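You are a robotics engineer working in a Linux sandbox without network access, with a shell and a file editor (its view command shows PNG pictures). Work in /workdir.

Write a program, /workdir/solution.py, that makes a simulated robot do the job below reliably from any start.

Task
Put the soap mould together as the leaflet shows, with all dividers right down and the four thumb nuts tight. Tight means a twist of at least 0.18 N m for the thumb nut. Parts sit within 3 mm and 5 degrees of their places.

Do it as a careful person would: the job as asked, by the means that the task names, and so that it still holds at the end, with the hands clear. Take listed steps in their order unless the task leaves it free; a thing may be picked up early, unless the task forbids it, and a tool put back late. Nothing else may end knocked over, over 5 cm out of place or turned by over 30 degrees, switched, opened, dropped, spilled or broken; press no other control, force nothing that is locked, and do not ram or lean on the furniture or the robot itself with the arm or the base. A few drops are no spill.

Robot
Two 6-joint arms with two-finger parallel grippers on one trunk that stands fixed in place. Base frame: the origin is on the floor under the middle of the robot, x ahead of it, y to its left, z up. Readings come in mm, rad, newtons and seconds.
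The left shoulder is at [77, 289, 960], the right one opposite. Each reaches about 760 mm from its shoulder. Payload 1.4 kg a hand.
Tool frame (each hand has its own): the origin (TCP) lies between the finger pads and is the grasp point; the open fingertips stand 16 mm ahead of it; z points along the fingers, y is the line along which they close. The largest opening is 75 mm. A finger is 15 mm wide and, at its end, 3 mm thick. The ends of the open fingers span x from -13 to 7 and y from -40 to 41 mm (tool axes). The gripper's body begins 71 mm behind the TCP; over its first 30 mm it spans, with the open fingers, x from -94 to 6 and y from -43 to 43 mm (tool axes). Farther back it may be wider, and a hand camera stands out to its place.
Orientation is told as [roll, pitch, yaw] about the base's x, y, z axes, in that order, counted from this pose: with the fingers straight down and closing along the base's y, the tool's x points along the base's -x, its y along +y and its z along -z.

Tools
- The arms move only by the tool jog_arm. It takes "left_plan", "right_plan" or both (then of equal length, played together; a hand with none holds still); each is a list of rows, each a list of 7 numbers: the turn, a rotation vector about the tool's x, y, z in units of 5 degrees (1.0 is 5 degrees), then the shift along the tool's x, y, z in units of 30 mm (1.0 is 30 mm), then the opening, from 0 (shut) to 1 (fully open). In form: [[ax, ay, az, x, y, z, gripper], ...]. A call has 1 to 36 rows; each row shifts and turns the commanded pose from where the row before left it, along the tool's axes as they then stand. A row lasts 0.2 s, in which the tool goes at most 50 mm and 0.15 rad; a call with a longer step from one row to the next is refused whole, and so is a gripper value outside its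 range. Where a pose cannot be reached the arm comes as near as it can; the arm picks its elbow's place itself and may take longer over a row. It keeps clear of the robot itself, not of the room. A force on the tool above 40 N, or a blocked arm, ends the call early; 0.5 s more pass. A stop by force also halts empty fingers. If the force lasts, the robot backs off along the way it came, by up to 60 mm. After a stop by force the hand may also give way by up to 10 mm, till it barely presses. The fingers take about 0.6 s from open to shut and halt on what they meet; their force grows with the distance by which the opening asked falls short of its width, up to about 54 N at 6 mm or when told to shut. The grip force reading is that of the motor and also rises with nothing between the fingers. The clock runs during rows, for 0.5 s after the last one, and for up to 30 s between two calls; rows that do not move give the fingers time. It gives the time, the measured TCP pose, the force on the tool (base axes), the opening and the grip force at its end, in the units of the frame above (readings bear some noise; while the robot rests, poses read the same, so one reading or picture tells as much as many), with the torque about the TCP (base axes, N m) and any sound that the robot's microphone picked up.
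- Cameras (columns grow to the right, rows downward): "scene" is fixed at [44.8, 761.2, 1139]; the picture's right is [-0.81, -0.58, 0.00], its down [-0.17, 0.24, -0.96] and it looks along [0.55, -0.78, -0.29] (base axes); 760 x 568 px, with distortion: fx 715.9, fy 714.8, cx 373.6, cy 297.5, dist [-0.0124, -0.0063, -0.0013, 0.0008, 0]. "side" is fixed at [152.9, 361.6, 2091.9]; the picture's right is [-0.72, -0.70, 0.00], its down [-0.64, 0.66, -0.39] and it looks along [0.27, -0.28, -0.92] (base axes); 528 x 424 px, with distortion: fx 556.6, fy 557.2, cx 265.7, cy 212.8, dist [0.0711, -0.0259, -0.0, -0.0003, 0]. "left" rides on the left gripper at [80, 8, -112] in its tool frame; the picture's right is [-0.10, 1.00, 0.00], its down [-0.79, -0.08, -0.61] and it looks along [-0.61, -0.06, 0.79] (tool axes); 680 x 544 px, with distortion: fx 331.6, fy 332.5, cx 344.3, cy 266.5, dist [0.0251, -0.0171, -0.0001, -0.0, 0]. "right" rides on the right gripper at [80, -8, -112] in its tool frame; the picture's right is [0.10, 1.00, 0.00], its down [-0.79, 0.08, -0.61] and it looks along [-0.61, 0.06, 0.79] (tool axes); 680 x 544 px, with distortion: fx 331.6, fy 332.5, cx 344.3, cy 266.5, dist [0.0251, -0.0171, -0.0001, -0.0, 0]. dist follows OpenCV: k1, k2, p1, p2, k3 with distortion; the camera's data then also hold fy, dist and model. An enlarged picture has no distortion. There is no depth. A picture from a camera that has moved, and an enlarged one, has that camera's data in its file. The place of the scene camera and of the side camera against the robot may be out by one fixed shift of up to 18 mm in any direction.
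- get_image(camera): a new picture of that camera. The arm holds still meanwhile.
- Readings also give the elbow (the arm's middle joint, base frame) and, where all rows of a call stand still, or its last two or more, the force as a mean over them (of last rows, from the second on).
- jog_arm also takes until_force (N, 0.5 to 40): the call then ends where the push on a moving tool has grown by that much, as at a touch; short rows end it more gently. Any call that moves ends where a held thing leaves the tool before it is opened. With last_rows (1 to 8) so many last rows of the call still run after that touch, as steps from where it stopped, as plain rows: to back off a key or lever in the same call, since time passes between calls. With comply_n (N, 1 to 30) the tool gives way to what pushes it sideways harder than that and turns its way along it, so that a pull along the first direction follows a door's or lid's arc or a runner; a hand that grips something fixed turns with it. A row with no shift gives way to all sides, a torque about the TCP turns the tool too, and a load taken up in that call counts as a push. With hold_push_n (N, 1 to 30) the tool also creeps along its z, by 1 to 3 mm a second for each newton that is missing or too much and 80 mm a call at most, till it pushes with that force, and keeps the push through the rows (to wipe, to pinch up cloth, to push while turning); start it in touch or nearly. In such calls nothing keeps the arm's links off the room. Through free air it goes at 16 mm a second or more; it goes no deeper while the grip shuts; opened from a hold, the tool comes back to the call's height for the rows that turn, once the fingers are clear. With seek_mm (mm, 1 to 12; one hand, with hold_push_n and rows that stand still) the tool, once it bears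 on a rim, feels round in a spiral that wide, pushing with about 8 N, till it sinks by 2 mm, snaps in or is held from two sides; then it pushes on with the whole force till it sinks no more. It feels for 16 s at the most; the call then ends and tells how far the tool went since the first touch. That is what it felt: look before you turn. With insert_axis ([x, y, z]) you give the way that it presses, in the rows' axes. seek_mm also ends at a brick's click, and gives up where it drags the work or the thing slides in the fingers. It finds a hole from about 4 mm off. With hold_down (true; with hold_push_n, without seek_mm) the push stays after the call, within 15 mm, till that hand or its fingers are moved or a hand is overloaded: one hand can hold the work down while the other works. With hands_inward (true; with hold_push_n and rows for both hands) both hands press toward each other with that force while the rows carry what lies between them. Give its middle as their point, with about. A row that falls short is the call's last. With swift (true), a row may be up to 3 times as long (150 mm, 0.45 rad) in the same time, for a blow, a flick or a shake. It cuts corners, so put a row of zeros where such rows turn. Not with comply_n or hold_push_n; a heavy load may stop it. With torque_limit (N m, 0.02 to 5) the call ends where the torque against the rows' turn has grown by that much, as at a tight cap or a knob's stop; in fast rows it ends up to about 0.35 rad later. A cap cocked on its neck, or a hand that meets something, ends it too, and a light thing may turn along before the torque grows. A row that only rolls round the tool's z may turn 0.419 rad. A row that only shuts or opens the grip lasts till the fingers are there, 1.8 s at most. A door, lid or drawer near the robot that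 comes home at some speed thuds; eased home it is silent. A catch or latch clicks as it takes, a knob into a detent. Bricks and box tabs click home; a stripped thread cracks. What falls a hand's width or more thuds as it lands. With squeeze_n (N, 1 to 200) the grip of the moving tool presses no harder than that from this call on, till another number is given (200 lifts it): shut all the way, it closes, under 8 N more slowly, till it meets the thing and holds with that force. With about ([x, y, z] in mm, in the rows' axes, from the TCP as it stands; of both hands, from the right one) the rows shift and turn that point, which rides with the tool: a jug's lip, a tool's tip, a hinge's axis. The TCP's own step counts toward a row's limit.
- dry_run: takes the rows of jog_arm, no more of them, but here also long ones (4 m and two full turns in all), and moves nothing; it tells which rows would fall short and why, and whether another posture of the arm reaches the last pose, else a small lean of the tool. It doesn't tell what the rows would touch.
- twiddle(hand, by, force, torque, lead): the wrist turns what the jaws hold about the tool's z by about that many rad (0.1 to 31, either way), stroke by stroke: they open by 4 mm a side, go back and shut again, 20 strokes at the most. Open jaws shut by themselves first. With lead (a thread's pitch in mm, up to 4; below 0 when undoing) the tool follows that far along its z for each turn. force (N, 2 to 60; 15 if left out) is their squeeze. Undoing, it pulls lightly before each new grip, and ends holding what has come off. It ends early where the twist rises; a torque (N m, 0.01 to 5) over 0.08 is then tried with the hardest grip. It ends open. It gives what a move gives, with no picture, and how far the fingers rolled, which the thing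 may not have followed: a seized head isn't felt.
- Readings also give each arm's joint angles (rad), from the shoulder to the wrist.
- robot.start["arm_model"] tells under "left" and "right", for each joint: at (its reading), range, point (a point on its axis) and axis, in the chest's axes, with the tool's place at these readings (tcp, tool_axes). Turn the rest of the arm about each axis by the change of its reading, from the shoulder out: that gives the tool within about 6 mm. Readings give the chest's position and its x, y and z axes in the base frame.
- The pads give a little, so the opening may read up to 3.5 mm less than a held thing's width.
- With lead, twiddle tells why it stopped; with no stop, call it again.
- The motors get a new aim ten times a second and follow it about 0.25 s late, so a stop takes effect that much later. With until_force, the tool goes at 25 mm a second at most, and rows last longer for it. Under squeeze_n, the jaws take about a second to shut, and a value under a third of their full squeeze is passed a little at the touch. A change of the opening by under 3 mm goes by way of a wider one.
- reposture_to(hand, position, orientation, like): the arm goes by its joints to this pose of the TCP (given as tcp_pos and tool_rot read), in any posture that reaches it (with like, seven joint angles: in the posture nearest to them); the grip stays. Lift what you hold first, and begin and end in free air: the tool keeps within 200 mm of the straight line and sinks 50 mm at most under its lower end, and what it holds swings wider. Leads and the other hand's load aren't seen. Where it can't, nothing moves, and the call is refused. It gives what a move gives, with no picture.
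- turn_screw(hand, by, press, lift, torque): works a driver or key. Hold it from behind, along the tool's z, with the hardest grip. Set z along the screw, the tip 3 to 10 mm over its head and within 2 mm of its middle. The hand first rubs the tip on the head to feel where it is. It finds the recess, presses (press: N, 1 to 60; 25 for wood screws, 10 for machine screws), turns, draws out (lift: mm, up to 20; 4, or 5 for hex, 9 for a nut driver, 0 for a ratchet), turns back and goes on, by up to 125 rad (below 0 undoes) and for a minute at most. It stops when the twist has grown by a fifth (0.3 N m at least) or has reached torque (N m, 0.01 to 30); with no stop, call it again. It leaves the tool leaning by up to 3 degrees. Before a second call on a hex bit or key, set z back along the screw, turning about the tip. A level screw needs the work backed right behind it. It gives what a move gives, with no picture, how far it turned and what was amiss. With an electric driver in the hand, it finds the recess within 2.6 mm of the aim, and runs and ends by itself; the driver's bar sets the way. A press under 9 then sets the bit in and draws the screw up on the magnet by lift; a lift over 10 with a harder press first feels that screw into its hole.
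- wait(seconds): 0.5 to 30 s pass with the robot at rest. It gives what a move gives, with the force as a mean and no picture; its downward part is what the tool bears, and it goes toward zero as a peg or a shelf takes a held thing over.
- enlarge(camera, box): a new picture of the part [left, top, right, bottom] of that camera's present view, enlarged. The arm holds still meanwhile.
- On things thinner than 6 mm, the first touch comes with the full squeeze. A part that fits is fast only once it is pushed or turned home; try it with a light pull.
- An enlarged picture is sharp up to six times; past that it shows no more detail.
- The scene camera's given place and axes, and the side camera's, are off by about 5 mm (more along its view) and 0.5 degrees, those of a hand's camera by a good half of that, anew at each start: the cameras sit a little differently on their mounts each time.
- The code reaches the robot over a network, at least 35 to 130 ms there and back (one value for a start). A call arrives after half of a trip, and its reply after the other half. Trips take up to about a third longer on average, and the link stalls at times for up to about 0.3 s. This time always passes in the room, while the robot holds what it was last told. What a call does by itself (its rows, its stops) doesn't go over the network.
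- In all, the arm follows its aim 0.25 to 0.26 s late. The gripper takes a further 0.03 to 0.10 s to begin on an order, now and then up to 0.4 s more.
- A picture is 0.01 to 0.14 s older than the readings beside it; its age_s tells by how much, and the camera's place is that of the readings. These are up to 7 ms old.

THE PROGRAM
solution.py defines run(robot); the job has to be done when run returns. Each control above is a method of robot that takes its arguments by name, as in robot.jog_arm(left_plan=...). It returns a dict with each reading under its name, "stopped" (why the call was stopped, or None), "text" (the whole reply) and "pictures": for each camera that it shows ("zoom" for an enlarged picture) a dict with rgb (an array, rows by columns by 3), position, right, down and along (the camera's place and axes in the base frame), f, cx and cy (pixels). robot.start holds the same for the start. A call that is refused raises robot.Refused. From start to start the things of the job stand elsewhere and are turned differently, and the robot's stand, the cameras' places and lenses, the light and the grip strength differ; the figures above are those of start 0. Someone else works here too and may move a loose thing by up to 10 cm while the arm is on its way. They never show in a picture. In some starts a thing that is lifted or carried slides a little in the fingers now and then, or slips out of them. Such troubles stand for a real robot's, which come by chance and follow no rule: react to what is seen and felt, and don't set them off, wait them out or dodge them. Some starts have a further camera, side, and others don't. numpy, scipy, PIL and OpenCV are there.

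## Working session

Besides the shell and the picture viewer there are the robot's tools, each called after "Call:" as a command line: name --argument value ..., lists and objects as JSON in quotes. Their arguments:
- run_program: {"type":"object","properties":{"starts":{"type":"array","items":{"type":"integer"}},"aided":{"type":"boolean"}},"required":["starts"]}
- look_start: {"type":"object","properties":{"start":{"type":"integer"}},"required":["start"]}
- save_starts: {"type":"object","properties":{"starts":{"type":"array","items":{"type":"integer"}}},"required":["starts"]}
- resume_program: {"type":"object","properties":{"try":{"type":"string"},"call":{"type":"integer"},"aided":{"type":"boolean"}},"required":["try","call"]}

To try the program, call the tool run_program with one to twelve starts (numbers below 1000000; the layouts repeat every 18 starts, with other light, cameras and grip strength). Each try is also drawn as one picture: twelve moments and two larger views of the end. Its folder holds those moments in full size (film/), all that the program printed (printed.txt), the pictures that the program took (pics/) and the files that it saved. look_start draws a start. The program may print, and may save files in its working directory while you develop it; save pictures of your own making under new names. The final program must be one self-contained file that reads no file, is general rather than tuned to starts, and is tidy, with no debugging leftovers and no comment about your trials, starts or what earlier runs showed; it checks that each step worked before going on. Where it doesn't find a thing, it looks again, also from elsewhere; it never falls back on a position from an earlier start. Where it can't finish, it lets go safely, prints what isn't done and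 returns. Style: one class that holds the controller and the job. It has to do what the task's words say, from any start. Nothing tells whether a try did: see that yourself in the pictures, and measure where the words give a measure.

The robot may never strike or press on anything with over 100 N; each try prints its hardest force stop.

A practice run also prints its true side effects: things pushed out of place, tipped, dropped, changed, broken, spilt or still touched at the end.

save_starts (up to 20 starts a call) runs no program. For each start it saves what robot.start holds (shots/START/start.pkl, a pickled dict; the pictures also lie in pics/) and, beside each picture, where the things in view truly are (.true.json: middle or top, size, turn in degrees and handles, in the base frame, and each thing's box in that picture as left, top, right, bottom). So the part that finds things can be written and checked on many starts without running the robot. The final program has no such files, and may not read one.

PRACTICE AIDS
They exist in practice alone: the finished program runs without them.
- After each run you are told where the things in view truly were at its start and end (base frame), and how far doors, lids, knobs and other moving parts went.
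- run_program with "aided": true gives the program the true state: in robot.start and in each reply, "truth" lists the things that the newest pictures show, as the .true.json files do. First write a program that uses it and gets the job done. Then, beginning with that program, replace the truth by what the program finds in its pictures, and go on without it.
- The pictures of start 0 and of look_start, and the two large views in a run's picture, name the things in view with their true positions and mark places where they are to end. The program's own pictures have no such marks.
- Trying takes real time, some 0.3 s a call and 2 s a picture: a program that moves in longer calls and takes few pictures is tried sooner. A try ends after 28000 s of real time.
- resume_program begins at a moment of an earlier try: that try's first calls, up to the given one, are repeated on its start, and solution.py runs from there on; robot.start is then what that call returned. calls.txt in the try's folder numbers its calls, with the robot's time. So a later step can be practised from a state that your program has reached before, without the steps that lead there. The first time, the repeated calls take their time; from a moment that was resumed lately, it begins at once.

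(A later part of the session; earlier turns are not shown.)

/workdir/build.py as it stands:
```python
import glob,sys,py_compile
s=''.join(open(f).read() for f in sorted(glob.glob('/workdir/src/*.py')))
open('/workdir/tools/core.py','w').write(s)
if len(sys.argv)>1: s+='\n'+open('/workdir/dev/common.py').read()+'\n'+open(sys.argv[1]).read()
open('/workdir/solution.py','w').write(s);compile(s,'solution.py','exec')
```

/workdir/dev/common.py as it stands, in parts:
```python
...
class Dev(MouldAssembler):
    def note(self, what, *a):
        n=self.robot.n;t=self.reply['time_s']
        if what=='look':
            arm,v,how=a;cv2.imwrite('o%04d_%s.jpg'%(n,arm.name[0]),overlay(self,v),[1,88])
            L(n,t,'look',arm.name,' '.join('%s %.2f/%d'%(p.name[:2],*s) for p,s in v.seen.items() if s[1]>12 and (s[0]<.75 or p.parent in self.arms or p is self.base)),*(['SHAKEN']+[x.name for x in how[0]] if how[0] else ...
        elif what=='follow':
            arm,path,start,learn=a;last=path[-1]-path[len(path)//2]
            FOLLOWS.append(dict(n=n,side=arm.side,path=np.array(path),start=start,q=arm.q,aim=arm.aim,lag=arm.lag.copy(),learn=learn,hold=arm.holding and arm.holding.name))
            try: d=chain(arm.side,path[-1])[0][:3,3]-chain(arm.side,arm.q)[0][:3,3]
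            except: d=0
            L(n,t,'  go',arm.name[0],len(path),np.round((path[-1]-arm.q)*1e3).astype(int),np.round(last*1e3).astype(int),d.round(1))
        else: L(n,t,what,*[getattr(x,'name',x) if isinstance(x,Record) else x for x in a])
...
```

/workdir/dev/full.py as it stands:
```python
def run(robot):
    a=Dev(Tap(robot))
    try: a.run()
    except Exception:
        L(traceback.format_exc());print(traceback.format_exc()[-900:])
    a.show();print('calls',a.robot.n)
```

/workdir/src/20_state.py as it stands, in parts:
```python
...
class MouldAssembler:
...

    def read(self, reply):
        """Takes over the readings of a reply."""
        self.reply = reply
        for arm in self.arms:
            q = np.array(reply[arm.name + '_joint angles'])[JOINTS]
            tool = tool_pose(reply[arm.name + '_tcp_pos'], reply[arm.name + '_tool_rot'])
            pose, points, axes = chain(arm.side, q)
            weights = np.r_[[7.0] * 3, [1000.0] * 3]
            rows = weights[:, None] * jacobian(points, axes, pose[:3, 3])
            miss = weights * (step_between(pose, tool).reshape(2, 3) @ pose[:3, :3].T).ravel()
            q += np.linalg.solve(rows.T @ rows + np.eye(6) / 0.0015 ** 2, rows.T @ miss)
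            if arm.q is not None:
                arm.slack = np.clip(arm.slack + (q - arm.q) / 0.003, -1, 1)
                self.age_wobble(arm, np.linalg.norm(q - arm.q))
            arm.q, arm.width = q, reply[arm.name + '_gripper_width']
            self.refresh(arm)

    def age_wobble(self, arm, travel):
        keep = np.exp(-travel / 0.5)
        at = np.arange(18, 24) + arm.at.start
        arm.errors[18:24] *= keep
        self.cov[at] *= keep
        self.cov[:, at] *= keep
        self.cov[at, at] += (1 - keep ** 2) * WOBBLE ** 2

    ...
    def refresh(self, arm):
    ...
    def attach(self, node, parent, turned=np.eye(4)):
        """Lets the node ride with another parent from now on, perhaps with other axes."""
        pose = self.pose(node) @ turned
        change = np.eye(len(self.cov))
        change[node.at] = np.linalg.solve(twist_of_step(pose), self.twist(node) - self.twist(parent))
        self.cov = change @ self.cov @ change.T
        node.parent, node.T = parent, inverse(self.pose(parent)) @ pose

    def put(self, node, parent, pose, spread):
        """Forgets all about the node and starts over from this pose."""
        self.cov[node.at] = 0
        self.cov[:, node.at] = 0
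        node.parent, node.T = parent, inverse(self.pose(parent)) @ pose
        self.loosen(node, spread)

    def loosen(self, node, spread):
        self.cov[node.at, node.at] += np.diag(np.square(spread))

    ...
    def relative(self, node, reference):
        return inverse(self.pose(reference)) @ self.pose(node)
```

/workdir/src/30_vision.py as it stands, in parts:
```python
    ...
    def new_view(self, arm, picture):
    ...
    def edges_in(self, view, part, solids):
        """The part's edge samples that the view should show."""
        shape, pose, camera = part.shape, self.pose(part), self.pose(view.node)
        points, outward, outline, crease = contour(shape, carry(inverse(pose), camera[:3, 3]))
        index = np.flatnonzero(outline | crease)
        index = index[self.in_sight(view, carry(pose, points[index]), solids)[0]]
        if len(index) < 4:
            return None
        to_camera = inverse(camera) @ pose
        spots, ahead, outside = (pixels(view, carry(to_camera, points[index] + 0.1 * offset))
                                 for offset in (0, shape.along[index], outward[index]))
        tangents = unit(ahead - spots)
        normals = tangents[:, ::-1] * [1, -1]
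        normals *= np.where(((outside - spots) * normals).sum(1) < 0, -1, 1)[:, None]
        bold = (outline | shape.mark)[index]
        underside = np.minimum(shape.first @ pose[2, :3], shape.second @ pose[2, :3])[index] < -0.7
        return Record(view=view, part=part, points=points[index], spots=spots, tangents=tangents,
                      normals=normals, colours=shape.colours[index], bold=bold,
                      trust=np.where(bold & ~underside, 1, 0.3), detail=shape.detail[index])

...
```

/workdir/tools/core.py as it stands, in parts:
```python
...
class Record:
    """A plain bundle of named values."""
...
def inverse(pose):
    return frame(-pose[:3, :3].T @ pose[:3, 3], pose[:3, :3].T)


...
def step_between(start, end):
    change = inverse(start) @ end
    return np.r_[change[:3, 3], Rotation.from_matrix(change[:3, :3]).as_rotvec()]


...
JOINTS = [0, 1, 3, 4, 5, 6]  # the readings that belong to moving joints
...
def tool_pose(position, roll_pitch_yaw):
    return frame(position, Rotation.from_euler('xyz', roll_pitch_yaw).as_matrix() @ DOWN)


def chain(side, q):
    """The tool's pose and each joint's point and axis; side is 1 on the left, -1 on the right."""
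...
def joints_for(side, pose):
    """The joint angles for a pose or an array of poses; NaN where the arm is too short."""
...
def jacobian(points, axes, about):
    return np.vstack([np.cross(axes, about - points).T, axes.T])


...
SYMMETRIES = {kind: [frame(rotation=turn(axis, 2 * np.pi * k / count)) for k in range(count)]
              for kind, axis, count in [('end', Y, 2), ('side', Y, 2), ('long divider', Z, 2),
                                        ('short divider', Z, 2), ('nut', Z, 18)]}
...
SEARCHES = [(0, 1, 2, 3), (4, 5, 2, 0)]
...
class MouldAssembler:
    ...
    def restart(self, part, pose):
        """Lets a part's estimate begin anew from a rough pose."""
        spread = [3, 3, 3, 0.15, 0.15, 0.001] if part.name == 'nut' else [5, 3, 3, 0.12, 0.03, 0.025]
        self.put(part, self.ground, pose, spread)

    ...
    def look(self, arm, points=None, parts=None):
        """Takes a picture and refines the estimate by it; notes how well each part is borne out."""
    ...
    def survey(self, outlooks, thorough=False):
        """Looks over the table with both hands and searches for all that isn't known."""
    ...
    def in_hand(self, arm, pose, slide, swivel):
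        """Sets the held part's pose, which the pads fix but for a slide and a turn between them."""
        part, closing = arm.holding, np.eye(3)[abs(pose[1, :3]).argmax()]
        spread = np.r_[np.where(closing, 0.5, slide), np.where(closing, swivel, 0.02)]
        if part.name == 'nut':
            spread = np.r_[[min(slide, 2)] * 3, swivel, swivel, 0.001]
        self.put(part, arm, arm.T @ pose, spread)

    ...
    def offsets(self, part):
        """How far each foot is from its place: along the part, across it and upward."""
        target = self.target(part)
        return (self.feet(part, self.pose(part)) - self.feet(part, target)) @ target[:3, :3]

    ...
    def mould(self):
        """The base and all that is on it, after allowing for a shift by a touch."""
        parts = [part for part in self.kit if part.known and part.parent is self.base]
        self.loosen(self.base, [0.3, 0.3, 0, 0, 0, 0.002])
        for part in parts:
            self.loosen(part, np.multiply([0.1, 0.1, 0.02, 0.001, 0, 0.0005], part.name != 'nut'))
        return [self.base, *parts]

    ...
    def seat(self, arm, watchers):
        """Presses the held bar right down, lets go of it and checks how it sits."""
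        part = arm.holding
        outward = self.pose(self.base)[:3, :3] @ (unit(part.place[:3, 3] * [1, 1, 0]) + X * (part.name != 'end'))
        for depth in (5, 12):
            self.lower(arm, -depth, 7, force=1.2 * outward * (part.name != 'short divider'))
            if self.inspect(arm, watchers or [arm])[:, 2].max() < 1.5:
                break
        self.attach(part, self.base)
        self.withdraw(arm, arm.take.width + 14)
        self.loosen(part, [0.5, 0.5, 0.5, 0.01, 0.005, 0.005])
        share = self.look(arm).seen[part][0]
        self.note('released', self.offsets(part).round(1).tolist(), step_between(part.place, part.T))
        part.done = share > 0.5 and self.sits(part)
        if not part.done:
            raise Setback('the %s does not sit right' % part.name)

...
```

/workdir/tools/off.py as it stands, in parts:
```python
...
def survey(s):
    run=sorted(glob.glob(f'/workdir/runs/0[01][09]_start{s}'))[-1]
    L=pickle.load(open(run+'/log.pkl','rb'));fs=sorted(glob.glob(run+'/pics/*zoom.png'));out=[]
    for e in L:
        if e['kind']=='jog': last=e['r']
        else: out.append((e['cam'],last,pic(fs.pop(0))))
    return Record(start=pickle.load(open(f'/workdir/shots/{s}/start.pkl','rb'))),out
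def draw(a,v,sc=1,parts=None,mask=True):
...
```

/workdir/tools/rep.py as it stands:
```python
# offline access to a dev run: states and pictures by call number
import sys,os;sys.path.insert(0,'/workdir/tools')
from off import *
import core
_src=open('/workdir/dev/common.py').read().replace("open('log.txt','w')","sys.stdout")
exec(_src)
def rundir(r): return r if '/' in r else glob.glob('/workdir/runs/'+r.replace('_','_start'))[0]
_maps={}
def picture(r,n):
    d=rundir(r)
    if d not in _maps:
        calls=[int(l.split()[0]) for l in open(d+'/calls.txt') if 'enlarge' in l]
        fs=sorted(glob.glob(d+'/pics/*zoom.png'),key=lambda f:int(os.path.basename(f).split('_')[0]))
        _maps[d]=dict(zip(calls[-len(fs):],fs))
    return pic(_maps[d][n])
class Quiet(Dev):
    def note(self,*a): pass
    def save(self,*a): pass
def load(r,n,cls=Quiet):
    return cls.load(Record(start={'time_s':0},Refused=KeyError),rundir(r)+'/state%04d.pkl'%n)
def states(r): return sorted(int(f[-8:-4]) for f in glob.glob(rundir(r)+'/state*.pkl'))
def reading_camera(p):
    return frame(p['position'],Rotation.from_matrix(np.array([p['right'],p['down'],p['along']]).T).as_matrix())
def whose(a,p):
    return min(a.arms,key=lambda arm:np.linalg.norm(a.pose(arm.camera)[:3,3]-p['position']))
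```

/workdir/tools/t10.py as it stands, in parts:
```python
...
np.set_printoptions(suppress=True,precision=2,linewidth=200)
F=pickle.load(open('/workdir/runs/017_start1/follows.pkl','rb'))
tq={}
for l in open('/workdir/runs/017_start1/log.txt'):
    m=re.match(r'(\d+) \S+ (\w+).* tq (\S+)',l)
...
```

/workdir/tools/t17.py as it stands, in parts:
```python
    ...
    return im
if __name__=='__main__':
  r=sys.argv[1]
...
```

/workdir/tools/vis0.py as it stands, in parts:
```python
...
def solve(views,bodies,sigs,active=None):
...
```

```bash
cd /workdir && python3 - <<'EOF'
import re
p='src/20_state.py';s=open(p).read()
old=s[s.index("    def read(self, reply):"):s.index("    def age_wobble")]
new='''    def read(self, reply):
        """Takes over the readings of a reply."""
        self.reply = reply
        for arm in self.arms:
            arm.width = reply[arm.name + '_gripper_width']
            self.sense(arm, np.array(reply[arm.name + '_joint angles'])[JOINTS],
                       tool_pose(reply[arm.name + '_tcp_pos'], reply[arm.name + '_tool_rot']))

    def sense(self, arm, q, tool):
        """Sets an arm's joint readings from rough ones and the finer reading of its tool."""
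        pose, points, axes = chain(arm.side, q)
        weights = np.r_[[7.0] * 3, [1000.0] * 3]
        rows = weights[:, None] * jacobian(points, axes, pose[:3, 3])
        miss = weights * (step_between(pose, tool).reshape(2, 3) @ pose[:3, :3].T).ravel()
        q = q + np.linalg.solve(rows.T @ rows + np.eye(6) / 0.0015 ** 2, rows.T @ miss)
        if arm.q is not None:
            arm.slack = np.clip(arm.slack + (q - arm.q) / 0.003, -1, 1)
            self.age_wobble(arm, np.linalg.norm(q - arm.q))
        arm.q = q
        self.refresh(arm)

'''
s=s.replace(old,new);open(p,'w').write(s)
p='src/30_vision.py';s=open(p).read()
s=s.replace("return Record(view=view, part=part, points=points[index],","return Record(view=view, part=part, index=index, points=points[index],")
open(p,'w').write(s)
EOF
python3 build.py dev/full.py
cat > tools/replay.py <<'EOF'
"""replays the estimator over the log of a dev run (old runs without a reply log)"""
from rep import *
import re
def replay(r,until,verbose=True,hook=None,cls=None):
    d=rundir(r);s=int(d.split('start')[1])
    start=pickle.load(open(f'/workdir/shots/{s}/start.pkl','rb'))
    class R(cls or Quiet):
        def photograph(self,arm,points=None):
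            self.k=self.todo.pop(0);p=picture(r,self.k)
            tool=reading_camera(p)@inverse(mounts[arm.name]);q=joints_for(arm.side,tool)
            if abs(q-arm.q).max()>.004: self.sense(arm,q,tool)
            return self.new_view(arm,p)
        def travel_both(self,goals):
            n=self.moves.pop(0)
            for f in F:
                if f['n']==n: setq(f['side'],f['q'])
        def note(self,what,*x):
            if what=='look':
                self.last=x
                if hook: hook(self,x[1])
        def check_hold(self,arm): pass
        def check_mould(self,seen): pass
    a=R(Record(start=start,Refused=KeyError));mounts={x.name:x.camera.T.copy() for x in a.arms}
    F=pickle.load(open(d+'/follows.pkl','rb'));S=states(r)
    def setq(side,q):
        arm=a.left if side>0 else a.right;a.sense(arm,q,chain(side,q)[0]);return arm
    for x in a.arms: x.width=0
    a.moves=[1,4,7,10];a.todo=[2,3,5,6,8,9,11,12];a.survey(SEARCHES[0])
    o=load(r,12);order=[]
    for p in o.kit:
        c=[q for q in a.kit if q.name==p.name and q not in order]
        order.append(min(c,key=lambda q:np.linalg.norm(a.pose(q)[:3,3]-o.pose(p)[:3,3])))
    a.kit=order;a.parts=a.parts[:2]+order
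    lines=[l.split() for l in open(d+'/log.txt') if l[0].isdigit()]
    lines=[l for l in lines if 12<int(l[0])<=until and l[1]!='saved' and l[2] not in('shove','flipped','trials')]
    out=[];count=0;last=None
    for i,l in enumerate(lines):
        n,what=int(l[0]),l[2];nxt=lines[i+1] if i+1<len(lines) else [0,0,0]
        later=lambda:load(r,min(k for k in S if k>=n))
        if what=='go':
            f=next(f for f in F if f['n']==n and f['side']==(1 if l[3]=='l' else -1));last=setq(f['side'],f['q'])
            o=later();oa=getattr(o,last.name)
            if last.holding and not f['hold']:
                part=last.holding;last.holding=None;op=o.kit[a.kit.index(part)]
                if op.parent is o.base:
                    a.attach(part,a.base);a.loosen(part,[.5,.5,.5,.01,.005,.005]);part.done=op.done
                elif op.known: a.put(part,a.ground,a.pose(a.base)@o.relative(op,o.base),[4,2,.5,.01,.01,.03])
                else: a.restart(part,a.pose(part));part.known=False
            if not last.holding: last.width=oa.width if not oa.holding else oa.take.opening
        elif what=='studs':
            o=later();a.put(a.base,a.ground,a.pose(a.board)@o.relative(o.base,o.board),[4,4,.3,.001,.001,.03])
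        elif what=='found':
            o=later()
            for p,op in zip(a.kit,o.kit):
                if op.known and not p.known: a.restart(p,a.pose(a.base)@o.relative(op,o.base));p.known=True
        elif what=='gripped':
            o=later();oa=getattr(o,last.name)
            if oa.holding:
                last.holding=a.kit[o.kit.index(oa.holding)];last.take=oa.take;last.width=float(l[3]);last.holding.done=False;last.holding.place=None
                a.in_hand(last,inverse(oa.take.hold),2.5,.05);a.loosen(a.ground,[1,1,0,0,0,.002]);count=0
        elif what=='lowered': count=min(count+1,2)
        elif what=='SETBACK': count=0
        elif what=='look':
            eye=getattr(a,l[3]);a.todo=[n]
            if n in S:
                for x in load(r,n).arms: setq(x.side,x.q)
            if nxt[2]=='seen':
                arm=next(x for x in a.arms if x.holding);part=arm.holding
                if part.place is None:
                    o=later();op=o.kit[a.kit.index(part)];part.place=op.place
                    want=op.T if op.parent in o.arms else inverse(getattr(o,arm.name).take.hold)
                    t=min(SYMMETRIES[part.name],key=lambda t:np.linalg.norm(step_between(part.T@t,want)[3:]))
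                    a.attach(part,arm,t);arm.take.hold=inverse(t)@arm.take.hold
                first=lines[i-1][2]!='seen' or lines[i-1][3]==l[3]
                if first:
                    a.in_hand(arm,part.T,*[(4,.07),(.3,.004),(.6,.02)][count]);parts=[part,*a.mould()]
                before=a.offsets(part);v=a.look(eye,None,parts);now=a.offsets(part)
                how=a.last[2];prev=next(x for x in lines[i::-1] if x[2] in('lowered','go'))
                out.append(dict(n=n,own=eye is arm,part=part.name,before=before,now=now,how=how,count=count,first=first,seen=v.seen[part],base=v.seen[a.base]))
                if verbose: print(n,part.name[:5],'own  ' if eye is arm else 'watch',now.round(1).tolist(),'d',(now-before).round(1).tolist(),' '.join('%s %.2f/%d'%(p.name[:2],*s) for p,s in v.seen.items() if s[1]>12),*(['SHAKEN'] if how[0] else []),*(['SLID'] if how[1] else []))
            else:
                v=a.look(eye);how=a.last[2]
                if nxt[2]=='released':
                    part=min([p for p in a.kit if p.parent is a.base],key=lambda p:0 if p is a.held else 1)
                    out.append(dict(n=n,released=a.offsets(part),part=part.name))
                    if verbose: print(n,'RELEASED',part.name,a.offsets(part).round(1).tolist(),step_between(part.place,part.T))
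                elif verbose and how[0]: print(n,'   look',eye.name,'SHAKEN',[x.name for x in how[0]])
        for x in a.arms:
            if x.holding: a.held=x.holding
    return a,out
if __name__=='__main__':
    replay(sys.argv[1],int(sys.argv[2]))
EOF
cd tools && time python3 replay.py 018_2 227
```

```text
14    look left SHAKEN ['end', 'nut', 'table']
16    look right SHAKEN ['side', 'table']
28    look right SHAKEN ['board', 'nut', 'nut', 'table']
34 end watch [[2.1, 0.3, 92.3], [2.2, 2.6, 86.6]] d [[1.0, -0.6, 7.4], [1.1, 1.1, 3.9]] en 0.70/170 ba 0.97/147 SLID
35 end own   [[2.0, -3.3, 92.2], [2.1, -0.4, 86.4]] d [[-0.1, -3.6, -0.1], [-0.1, -3.0, -0.1]] en 0.79/79 ba 0.92/256 SHAKEN
37 end watch [[0.8, 1.1, 67.3], [0.8, 1.4, 65.4]] d [[0.7, 0.4, -0.5], [0.7, 1.0, -0.5]] en 0.76/165 ba 0.94/145
38 end own   [[1.2, -0.7, 67.2], [1.2, -0.7, 65.2]] d [[0.4, -1.9, -0.0], [0.4, -2.1, -0.2]] en 0.85/77 ba 0.89/236 SHAKEN
40 end watch [[-0.9, 3.8, 49.5], [-0.9, 3.5, 49.7]] d [[-0.4, 2.2, 1.2], [-0.4, 2.6, 0.2]] en 0.81/159 ba 0.96/143 SHAKEN
41 end own   [[-0.7, 1.1, 49.5], [-0.7, 0.6, 49.5]] d [[0.2, -2.7, 0.1], [0.2, -2.9, -0.3]] en 0.81/66 ba 0.95/222 SHAKEN
43 end watch [[-0.5, 3.5, 49.4], [-0.5, 2.0, 48.9]] d [[-0.2, 3.9, 0.2], [-0.2, 3.1, 0.1]] en 0.77/162 ba 0.97/142 SHAKEN
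44 end own   [[-0.6, 3.4, 49.4], [-0.6, 2.1, 48.9]] d [[-0.0, -0.1, 0.0], [-0.0, 0.1, -0.0]] en 0.88/66 ba 0.76/222
53 end watch [[-1.2, 0.2, 43.4], [-1.2, 0.6, 44.2]] d [[-0.6, -3.1, -5.9], [-0.6, -1.5, -4.8]] en 0.81/167 ba 0.94/140 SHAKEN
55 end watch [[-0.7, -1.7, -1.1], [-0.7, -0.1, 2.0]] d [[1.0, 2.2, 4.9], [1.0, 1.5, 3.7]] en 0.75/144 ba 0.88/72 SHAKEN
57 end watch [[-0.4, -0.1, 0.1], [-0.4, 1.1, 1.0]] d [[0.1, 1.2, 2.4], [0.1, 1.4, 0.9]] en 0.71/141 ba 0.97/72 SHAKEN
60 RELEASED end [[-0.6, -2.2, 38.5], [-0.5, -1.4, 40.8]] [-0.31 -1.74 39.65 -0.    0.01 -0.  ]
63    look right SHAKEN ['board', 'side', 'table']
70 end watch [[-2.7, 3.7, 87.9], [-2.7, 2.9, 90.4]] d [[-4.1, 6.5, 4.3], [-4.1, 8.1, 9.4]] en 0.72/101 ba 0.75/363 en 0.16/55 SHAKEN
71 end own   [[0.4, 7.0, 92.3], [0.4, 6.0, 94.9]] d [[3.1, 3.2, 4.4], [3.1, 3.1, 4.6]] en 0.83/72 ba 0.94/144 SHAKEN
73 end watch [[-3.4, -2.8, 63.5], [-3.4, -1.7, 62.8]] d [[-4.7, -1.0, -2.4], [-4.7, -2.9, -2.6]] en 0.76/133 ba 0.92/192 en 0.23/104 SHAKEN
74 end own   [[1.4, -3.1, 66.2], [1.4, 0.6, 65.0]] d [[4.8, -0.3, 2.8], [4.8, 2.4, 2.2]] en 0.98/72 ba 0.96/163 SHAKEN
76 end watch [[-4.3, -1.3, 48.2], [-4.3, -3.5, 48.1]] d [[-3.6, 0.5, -1.8], [-3.6, -2.1, -1.9]] en 0.76/133 ba 0.88/144 en 0.33/106
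77 end own   [[-3.4, -2.5, 49.6], [-3.4, -1.6, 50.7]] d [[0.9, -1.2, 1.4], [0.9, 1.9, 2.6]] en 0.92/70 ba 0.93/160 SHAKEN
89 end watch [[-4.3, -1.7, 48.4], [-4.3, -4.3, 48.3]] d [[-2.8, 1.1, -0.7], [-2.7, -1.1, -1.4]] en 0.78/132 ba 0.90/144 en 0.39/100 SHAKEN
90 end own   [[-4.4, -2.8, 49.3], [-4.4, -1.7, 50.2]] d [[-0.0, -1.0, 0.9], [-0.0, 2.6, 1.9]] en 0.94/70 ba 0.91/159 SHAKEN
102 end watch [[-4.3, -1.7, 48.4], [-4.3, -4.3, 48.3]] d [[-0.5, 1.2, -1.0], [-0.5, -2.1, -2.0]] en 0.75/133 ba 0.89/144 en 0.35/101 SHAKEN
103 end own   [[-4.2, -2.7, 48.9], [-4.2, -4.3, 48.3]] d [[0.1, -1.0, 0.5], [0.1, 0.0, -0.0]] en 0.76/65 ba 0.96/161
115 end watch [[-4.2, -2.6, 48.9], [-4.2, -4.4, 48.5]] d [[0.0, 0.0, -0.0], [0.0, -0.0, -0.0]] en 0.73/133 ba 0.90/144 en 0.36/103
116 end own   [[-4.2, -2.6, 48.9], [-4.1, -4.4, 48.5]] d [[0.0, 0.0, 0.0], [0.0, -0.0, 0.1]] en 0.73/64 ba 0.97/162
128 end watch [[-4.3, -1.2, 48.3], [-4.3, -4.2, 48.1]] d [[-0.2, 1.4, -0.6], [-0.2, 0.2, -0.4]] en 0.76/133 ba 0.89/143 en 0.36/103 SHAKEN
133 end watch [[2.7, 0.2, 74.4], [2.7, -0.7, 73.0]] d [[0.2, -0.6, -4.7], [0.2, 0.4, -5.3]] en 0.56/125 ba 0.95/245 en 0.63/69 SLID
134 end own   [[8.4, -0.2, 77.1], [8.5, -5.9, 81.4]] d [[5.7, -0.4, 2.7], [5.8, -5.2, 8.4]] en 0.76/66 ba 0.97/164 en 0.12/16 SHAKEN
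136 end watch [[-4.6, 2.6, 59.0], [-4.6, 0.3, 56.5]] d [[-4.5, 1.6, 1.6], [-4.5, 3.4, -3.5]] en 0.76/127 ba 0.90/184 en 0.18/100 SHAKEN
137 end own   [[-4.4, 2.1, 59.2], [-4.4, 0.1, 56.7]] d [[0.2, -0.6, 0.2], [0.1, -0.2, 0.2]] en 0.78/62 ba 0.86/140
139 end watch [[-1.6, 0.5, 45.0], [-1.6, 1.9, 43.7]] d [[-1.2, -0.1, 0.0], [-1.2, 3.3, -1.6]] en 0.76/129 ba 0.84/137 en 0.23/84 SHAKEN
141 end watch [[-1.8, -4.1, 0.2], [-1.8, 0.0, -0.9]] d [[-1.1, -3.0, -0.3], [-1.0, -0.2, -2.0]] en 0.81/103 ba 0.72/88 en 0.20/22 SHAKEN
144 RELEASED end [[28.7, -12.0, 33.1], [28.8, -9.9, 36.2]] [ 29.09 -10.08  34.65  -0.04   0.02  -0.01]
147    look left SHAKEN ['board', 'base', 'end', 'end', 'long divider', 'nut', 'table']
153 side watch [[-18.7, -23.8, 75.9], [-16.9, 4.5, 79.5]] d [[-5.1, 3.9, -1.8], [-5.0, 4.1, -0.8]] si 0.65/157 ba 0.81/139 en 0.09/51 en 0.11/66
154 side own   [[-14.0, -26.3, 74.3], [-12.3, 0.6, 80.3]] d [[4.7, -2.5, -1.6], [4.6, -3.9, 0.8]] si 0.61/66 ba 0.73/218 en 0.27/128 SHAKEN
156 side watch [[-9.3, -26.3, 62.4], [-7.5, 1.8, 60.9]] d [[-1.4, 2.6, 2.6], [-1.3, 3.2, -1.0]] si 0.79/143 ba 0.76/138 en 0.08/54 en 0.19/57 SHAKEN
157 side own   [[-10.1, -29.7, 63.1], [-8.2, -0.4, 59.4]] d [[-0.8, -3.4, 0.6], [-0.6, -2.2, -1.5]] si 0.62/66 ba 0.76/222 en 0.31/107 SHAKEN
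159 side watch [[-10.1, -28.7, 40.7], [-8.5, -2.4, 39.7]] d [[-3.1, 1.2, -0.8], [-3.2, -0.2, 1.0]] si 0.92/129 ba 0.78/92 en 0.09/69 en 0.15/55 SHAKEN
160 side own   [[-10.3, -29.2, 40.6], [-8.7, -2.8, 39.4]] d [[-0.2, -0.5, -0.1], [-0.2, -0.4, -0.4]] si 0.62/64 ba 0.70/212 en 0.27/98
172 side watch [[-8.0, -29.7, 39.8], [-6.2, -1.5, 40.4]] d [[-1.1, -3.8, -0.6], [-0.9, -1.9, 3.2]] si 0.70/126 ba 0.78/94 en 0.10/70 en 0.15/57 SHAKEN
173 side own   [[-10.5, -29.9, 38.7], [-8.9, -3.6, 40.5]] d [[-2.5, -0.1, -1.1], [-2.7, -2.1, 0.1]] si 0.63/66 ba 0.72/215 en 0.24/93 SHAKEN
185 side watch [[-7.2, -29.5, 39.8], [-5.4, -1.5, 40.3]] d [[1.8, -0.3, 1.3], [2.0, 1.5, 0.0]] si 0.84/126 ba 0.77/95 en 0.12/73 en 0.15/59 SHAKEN
186 side own   [[-9.9, -29.8, 39.2], [-8.3, -3.0, 41.0]] d [[-2.8, -0.3, -0.6], [-2.9, -1.4, 0.7]] si 0.64/66 ba 0.78/213 en 0.27/91 SHAKEN
197 side watch [[13.1, -15.1, 42.7], [15.3, 10.5, 24.0]] d [[2.9, 2.1, 2.6], [3.2, 2.4, -2.0]] si 0.87/116 ba 0.77/98 en 0.11/82 en 0.28/48 SHAKEN
198 side own   [[13.4, -16.3, 42.7], [15.7, 9.2, 23.3]] d [[0.3, -1.2, 0.0], [0.4, -1.2, -0.6]] si 0.69/66 ba 0.83/250 en 0.22/73
203 side watch [[14.6, -16.2, 42.6], [17.3, 10.9, 21.6]] d [[1.2, 0.1, -0.1], [1.6, 1.7, -1.7]] si 0.69/125 ba 0.77/99 en 0.10/75 en 0.24/46 SHAKEN
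208 side watch [[-7.1, -26.6, 67.7], [-5.5, 0.7, 65.6]] d [[-2.1, 0.3, 2.5], [-2.4, -2.1, -1.3]] si 0.81/79 ba 0.74/167 en 0.20/93
209 side own   [[-5.5, -27.6, 67.9], [-3.8, -0.1, 65.4]] d [[1.6, -1.0, 0.2], [1.6, -0.8, -0.2]] si 0.63/66 ba 0.77/226 en 0.29/109 SHAKEN
211 side watch [[-7.1, -26.0, 52.5], [-5.6, -0.2, 51.4]] d [[-0.7, -0.4, 0.2], [-0.8, -1.2, 0.1]] si 0.72/68 ba 0.75/180 en 0.22/84
212 side own   [[-6.9, -26.6, 52.9], [-5.5, -1.2, 51.0]] d [[0.1, -0.6, 0.3], [0.1, -1.0, -0.4]] si 0.60/67 ba 0.79/223 en 0.28/100
214 side watch [[-7.5, -26.3, 40.0], [-6.1, -1.2, 38.4]] d [[-0.3, -0.1, 0.0], [-0.4, -1.0, 0.0]] si 0.60/64 ba 0.75/166 en 0.24/72
215 side own   [[-8.5, -26.4, 40.3], [-7.1, -1.4, 38.6]] d [[-1.1, -0.2, 0.3], [-1.1, -0.2, 0.3]] si 0.63/67 ba 0.72/216 en 0.23/88 SHAKEN
220 side watch [[-8.0, -30.5, 41.5], [-6.5, -4.3, 40.2]] d [[0.5, -4.1, 1.2], [0.6, -2.9, 1.6]] si 0.51/64 ba 0.77/171 en 0.23/74 SHAKEN
222 side watch [[-12.2, -32.6, 35.5], [-10.0, -3.0, 43.9]] d [[0.9, 1.2, -0.8], [1.3, 4.0, 2.0]] si 0.77/62 ba 0.74/153 en 0.25/69 SHAKEN
224 side watch [[-19.5, -40.3, 11.5], [-17.2, -15.6, 32.9]] d [[1.4, 4.0, -4.3], [1.1, -3.8, 4.7]] si 0.91/55 ba 0.73/108 en 0.18/32 SHAKEN
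227 RELEASED side [[5.7, -37.3, 38.8], [7.7, -11.9, 54.9]] [16.89 -8.29 46.79 -0.03  0.07  0.01]
real	1m8.825s
user	1m55.719s
sys	0m0.847s
```

```bash
cd /workdir && python3 - <<'EOF'
import json,glob
S={}
for f in glob.glob('shots/*/pics/*.true.json'):
    for t in json.load(open(f))['things']: S.setdefault(t['name'],set()).add(json.dumps(t.get('size')))
for k,v in S.items(): print(k,list(v)[:4],len(v))
print(json.dumps(json.load(open('shots/2/pics/000_scene.true.json'))['things'][1]))
EOF
python3 - <<'EOF'
p='/workdir/tools/replay.py';s=open(p).read()
s=s.replace("""f['side']==(1 if l[3]=='l' else -1));last=setq(f['side'],f['q'])""","""f['side']==(1 if l[3]=='l' else -1));last=a.left if l[3]=='l' else a.right""")
s=s.replace("""            if not last.holding: last.width""","""            setq(f['side'],f['q'])
            if not last.holding: last.width""")
s=s.replace("a.put(part,a.ground,a.pose(a.base)@o.relative(op,o.base),[4,2,.5,.01,.01,.03])","a.put(part,a.ground,a.pose(a.base)@o.relative(op,o.base),[2,2,.5,.01,.01,.02])")
open(p,'w').write(s)
EOF
```

```text
mould base ['[280.0, 200.0, 65.0]'] 1
mould end ['[190.0, 22.0, 40.0]'] 1
mould side ['[231.0, 12.0, 40.0]'] 1
short divider ['[118.0, 5.0, 56.0]'] 1
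long divider ['[231.0, 5.0, 56.0]'] 1
thumb nut ['[26.0, 25.0, 17.0]'] 1
mould kit board ['[860.0, 280.0, 24.0]'] 1
soap mould leaflet ['[420.0, 193.0, 265.0]'] 1
{"name": "mould end", "centre": [673.0, -305.0, 765.0], "size": [190.0, 22.0, 40.0], "yaw": 33.0, "tilt": 3, "foot_top_z": [740.0, 789.0], "box": [338, 260, 435, 292]}
```

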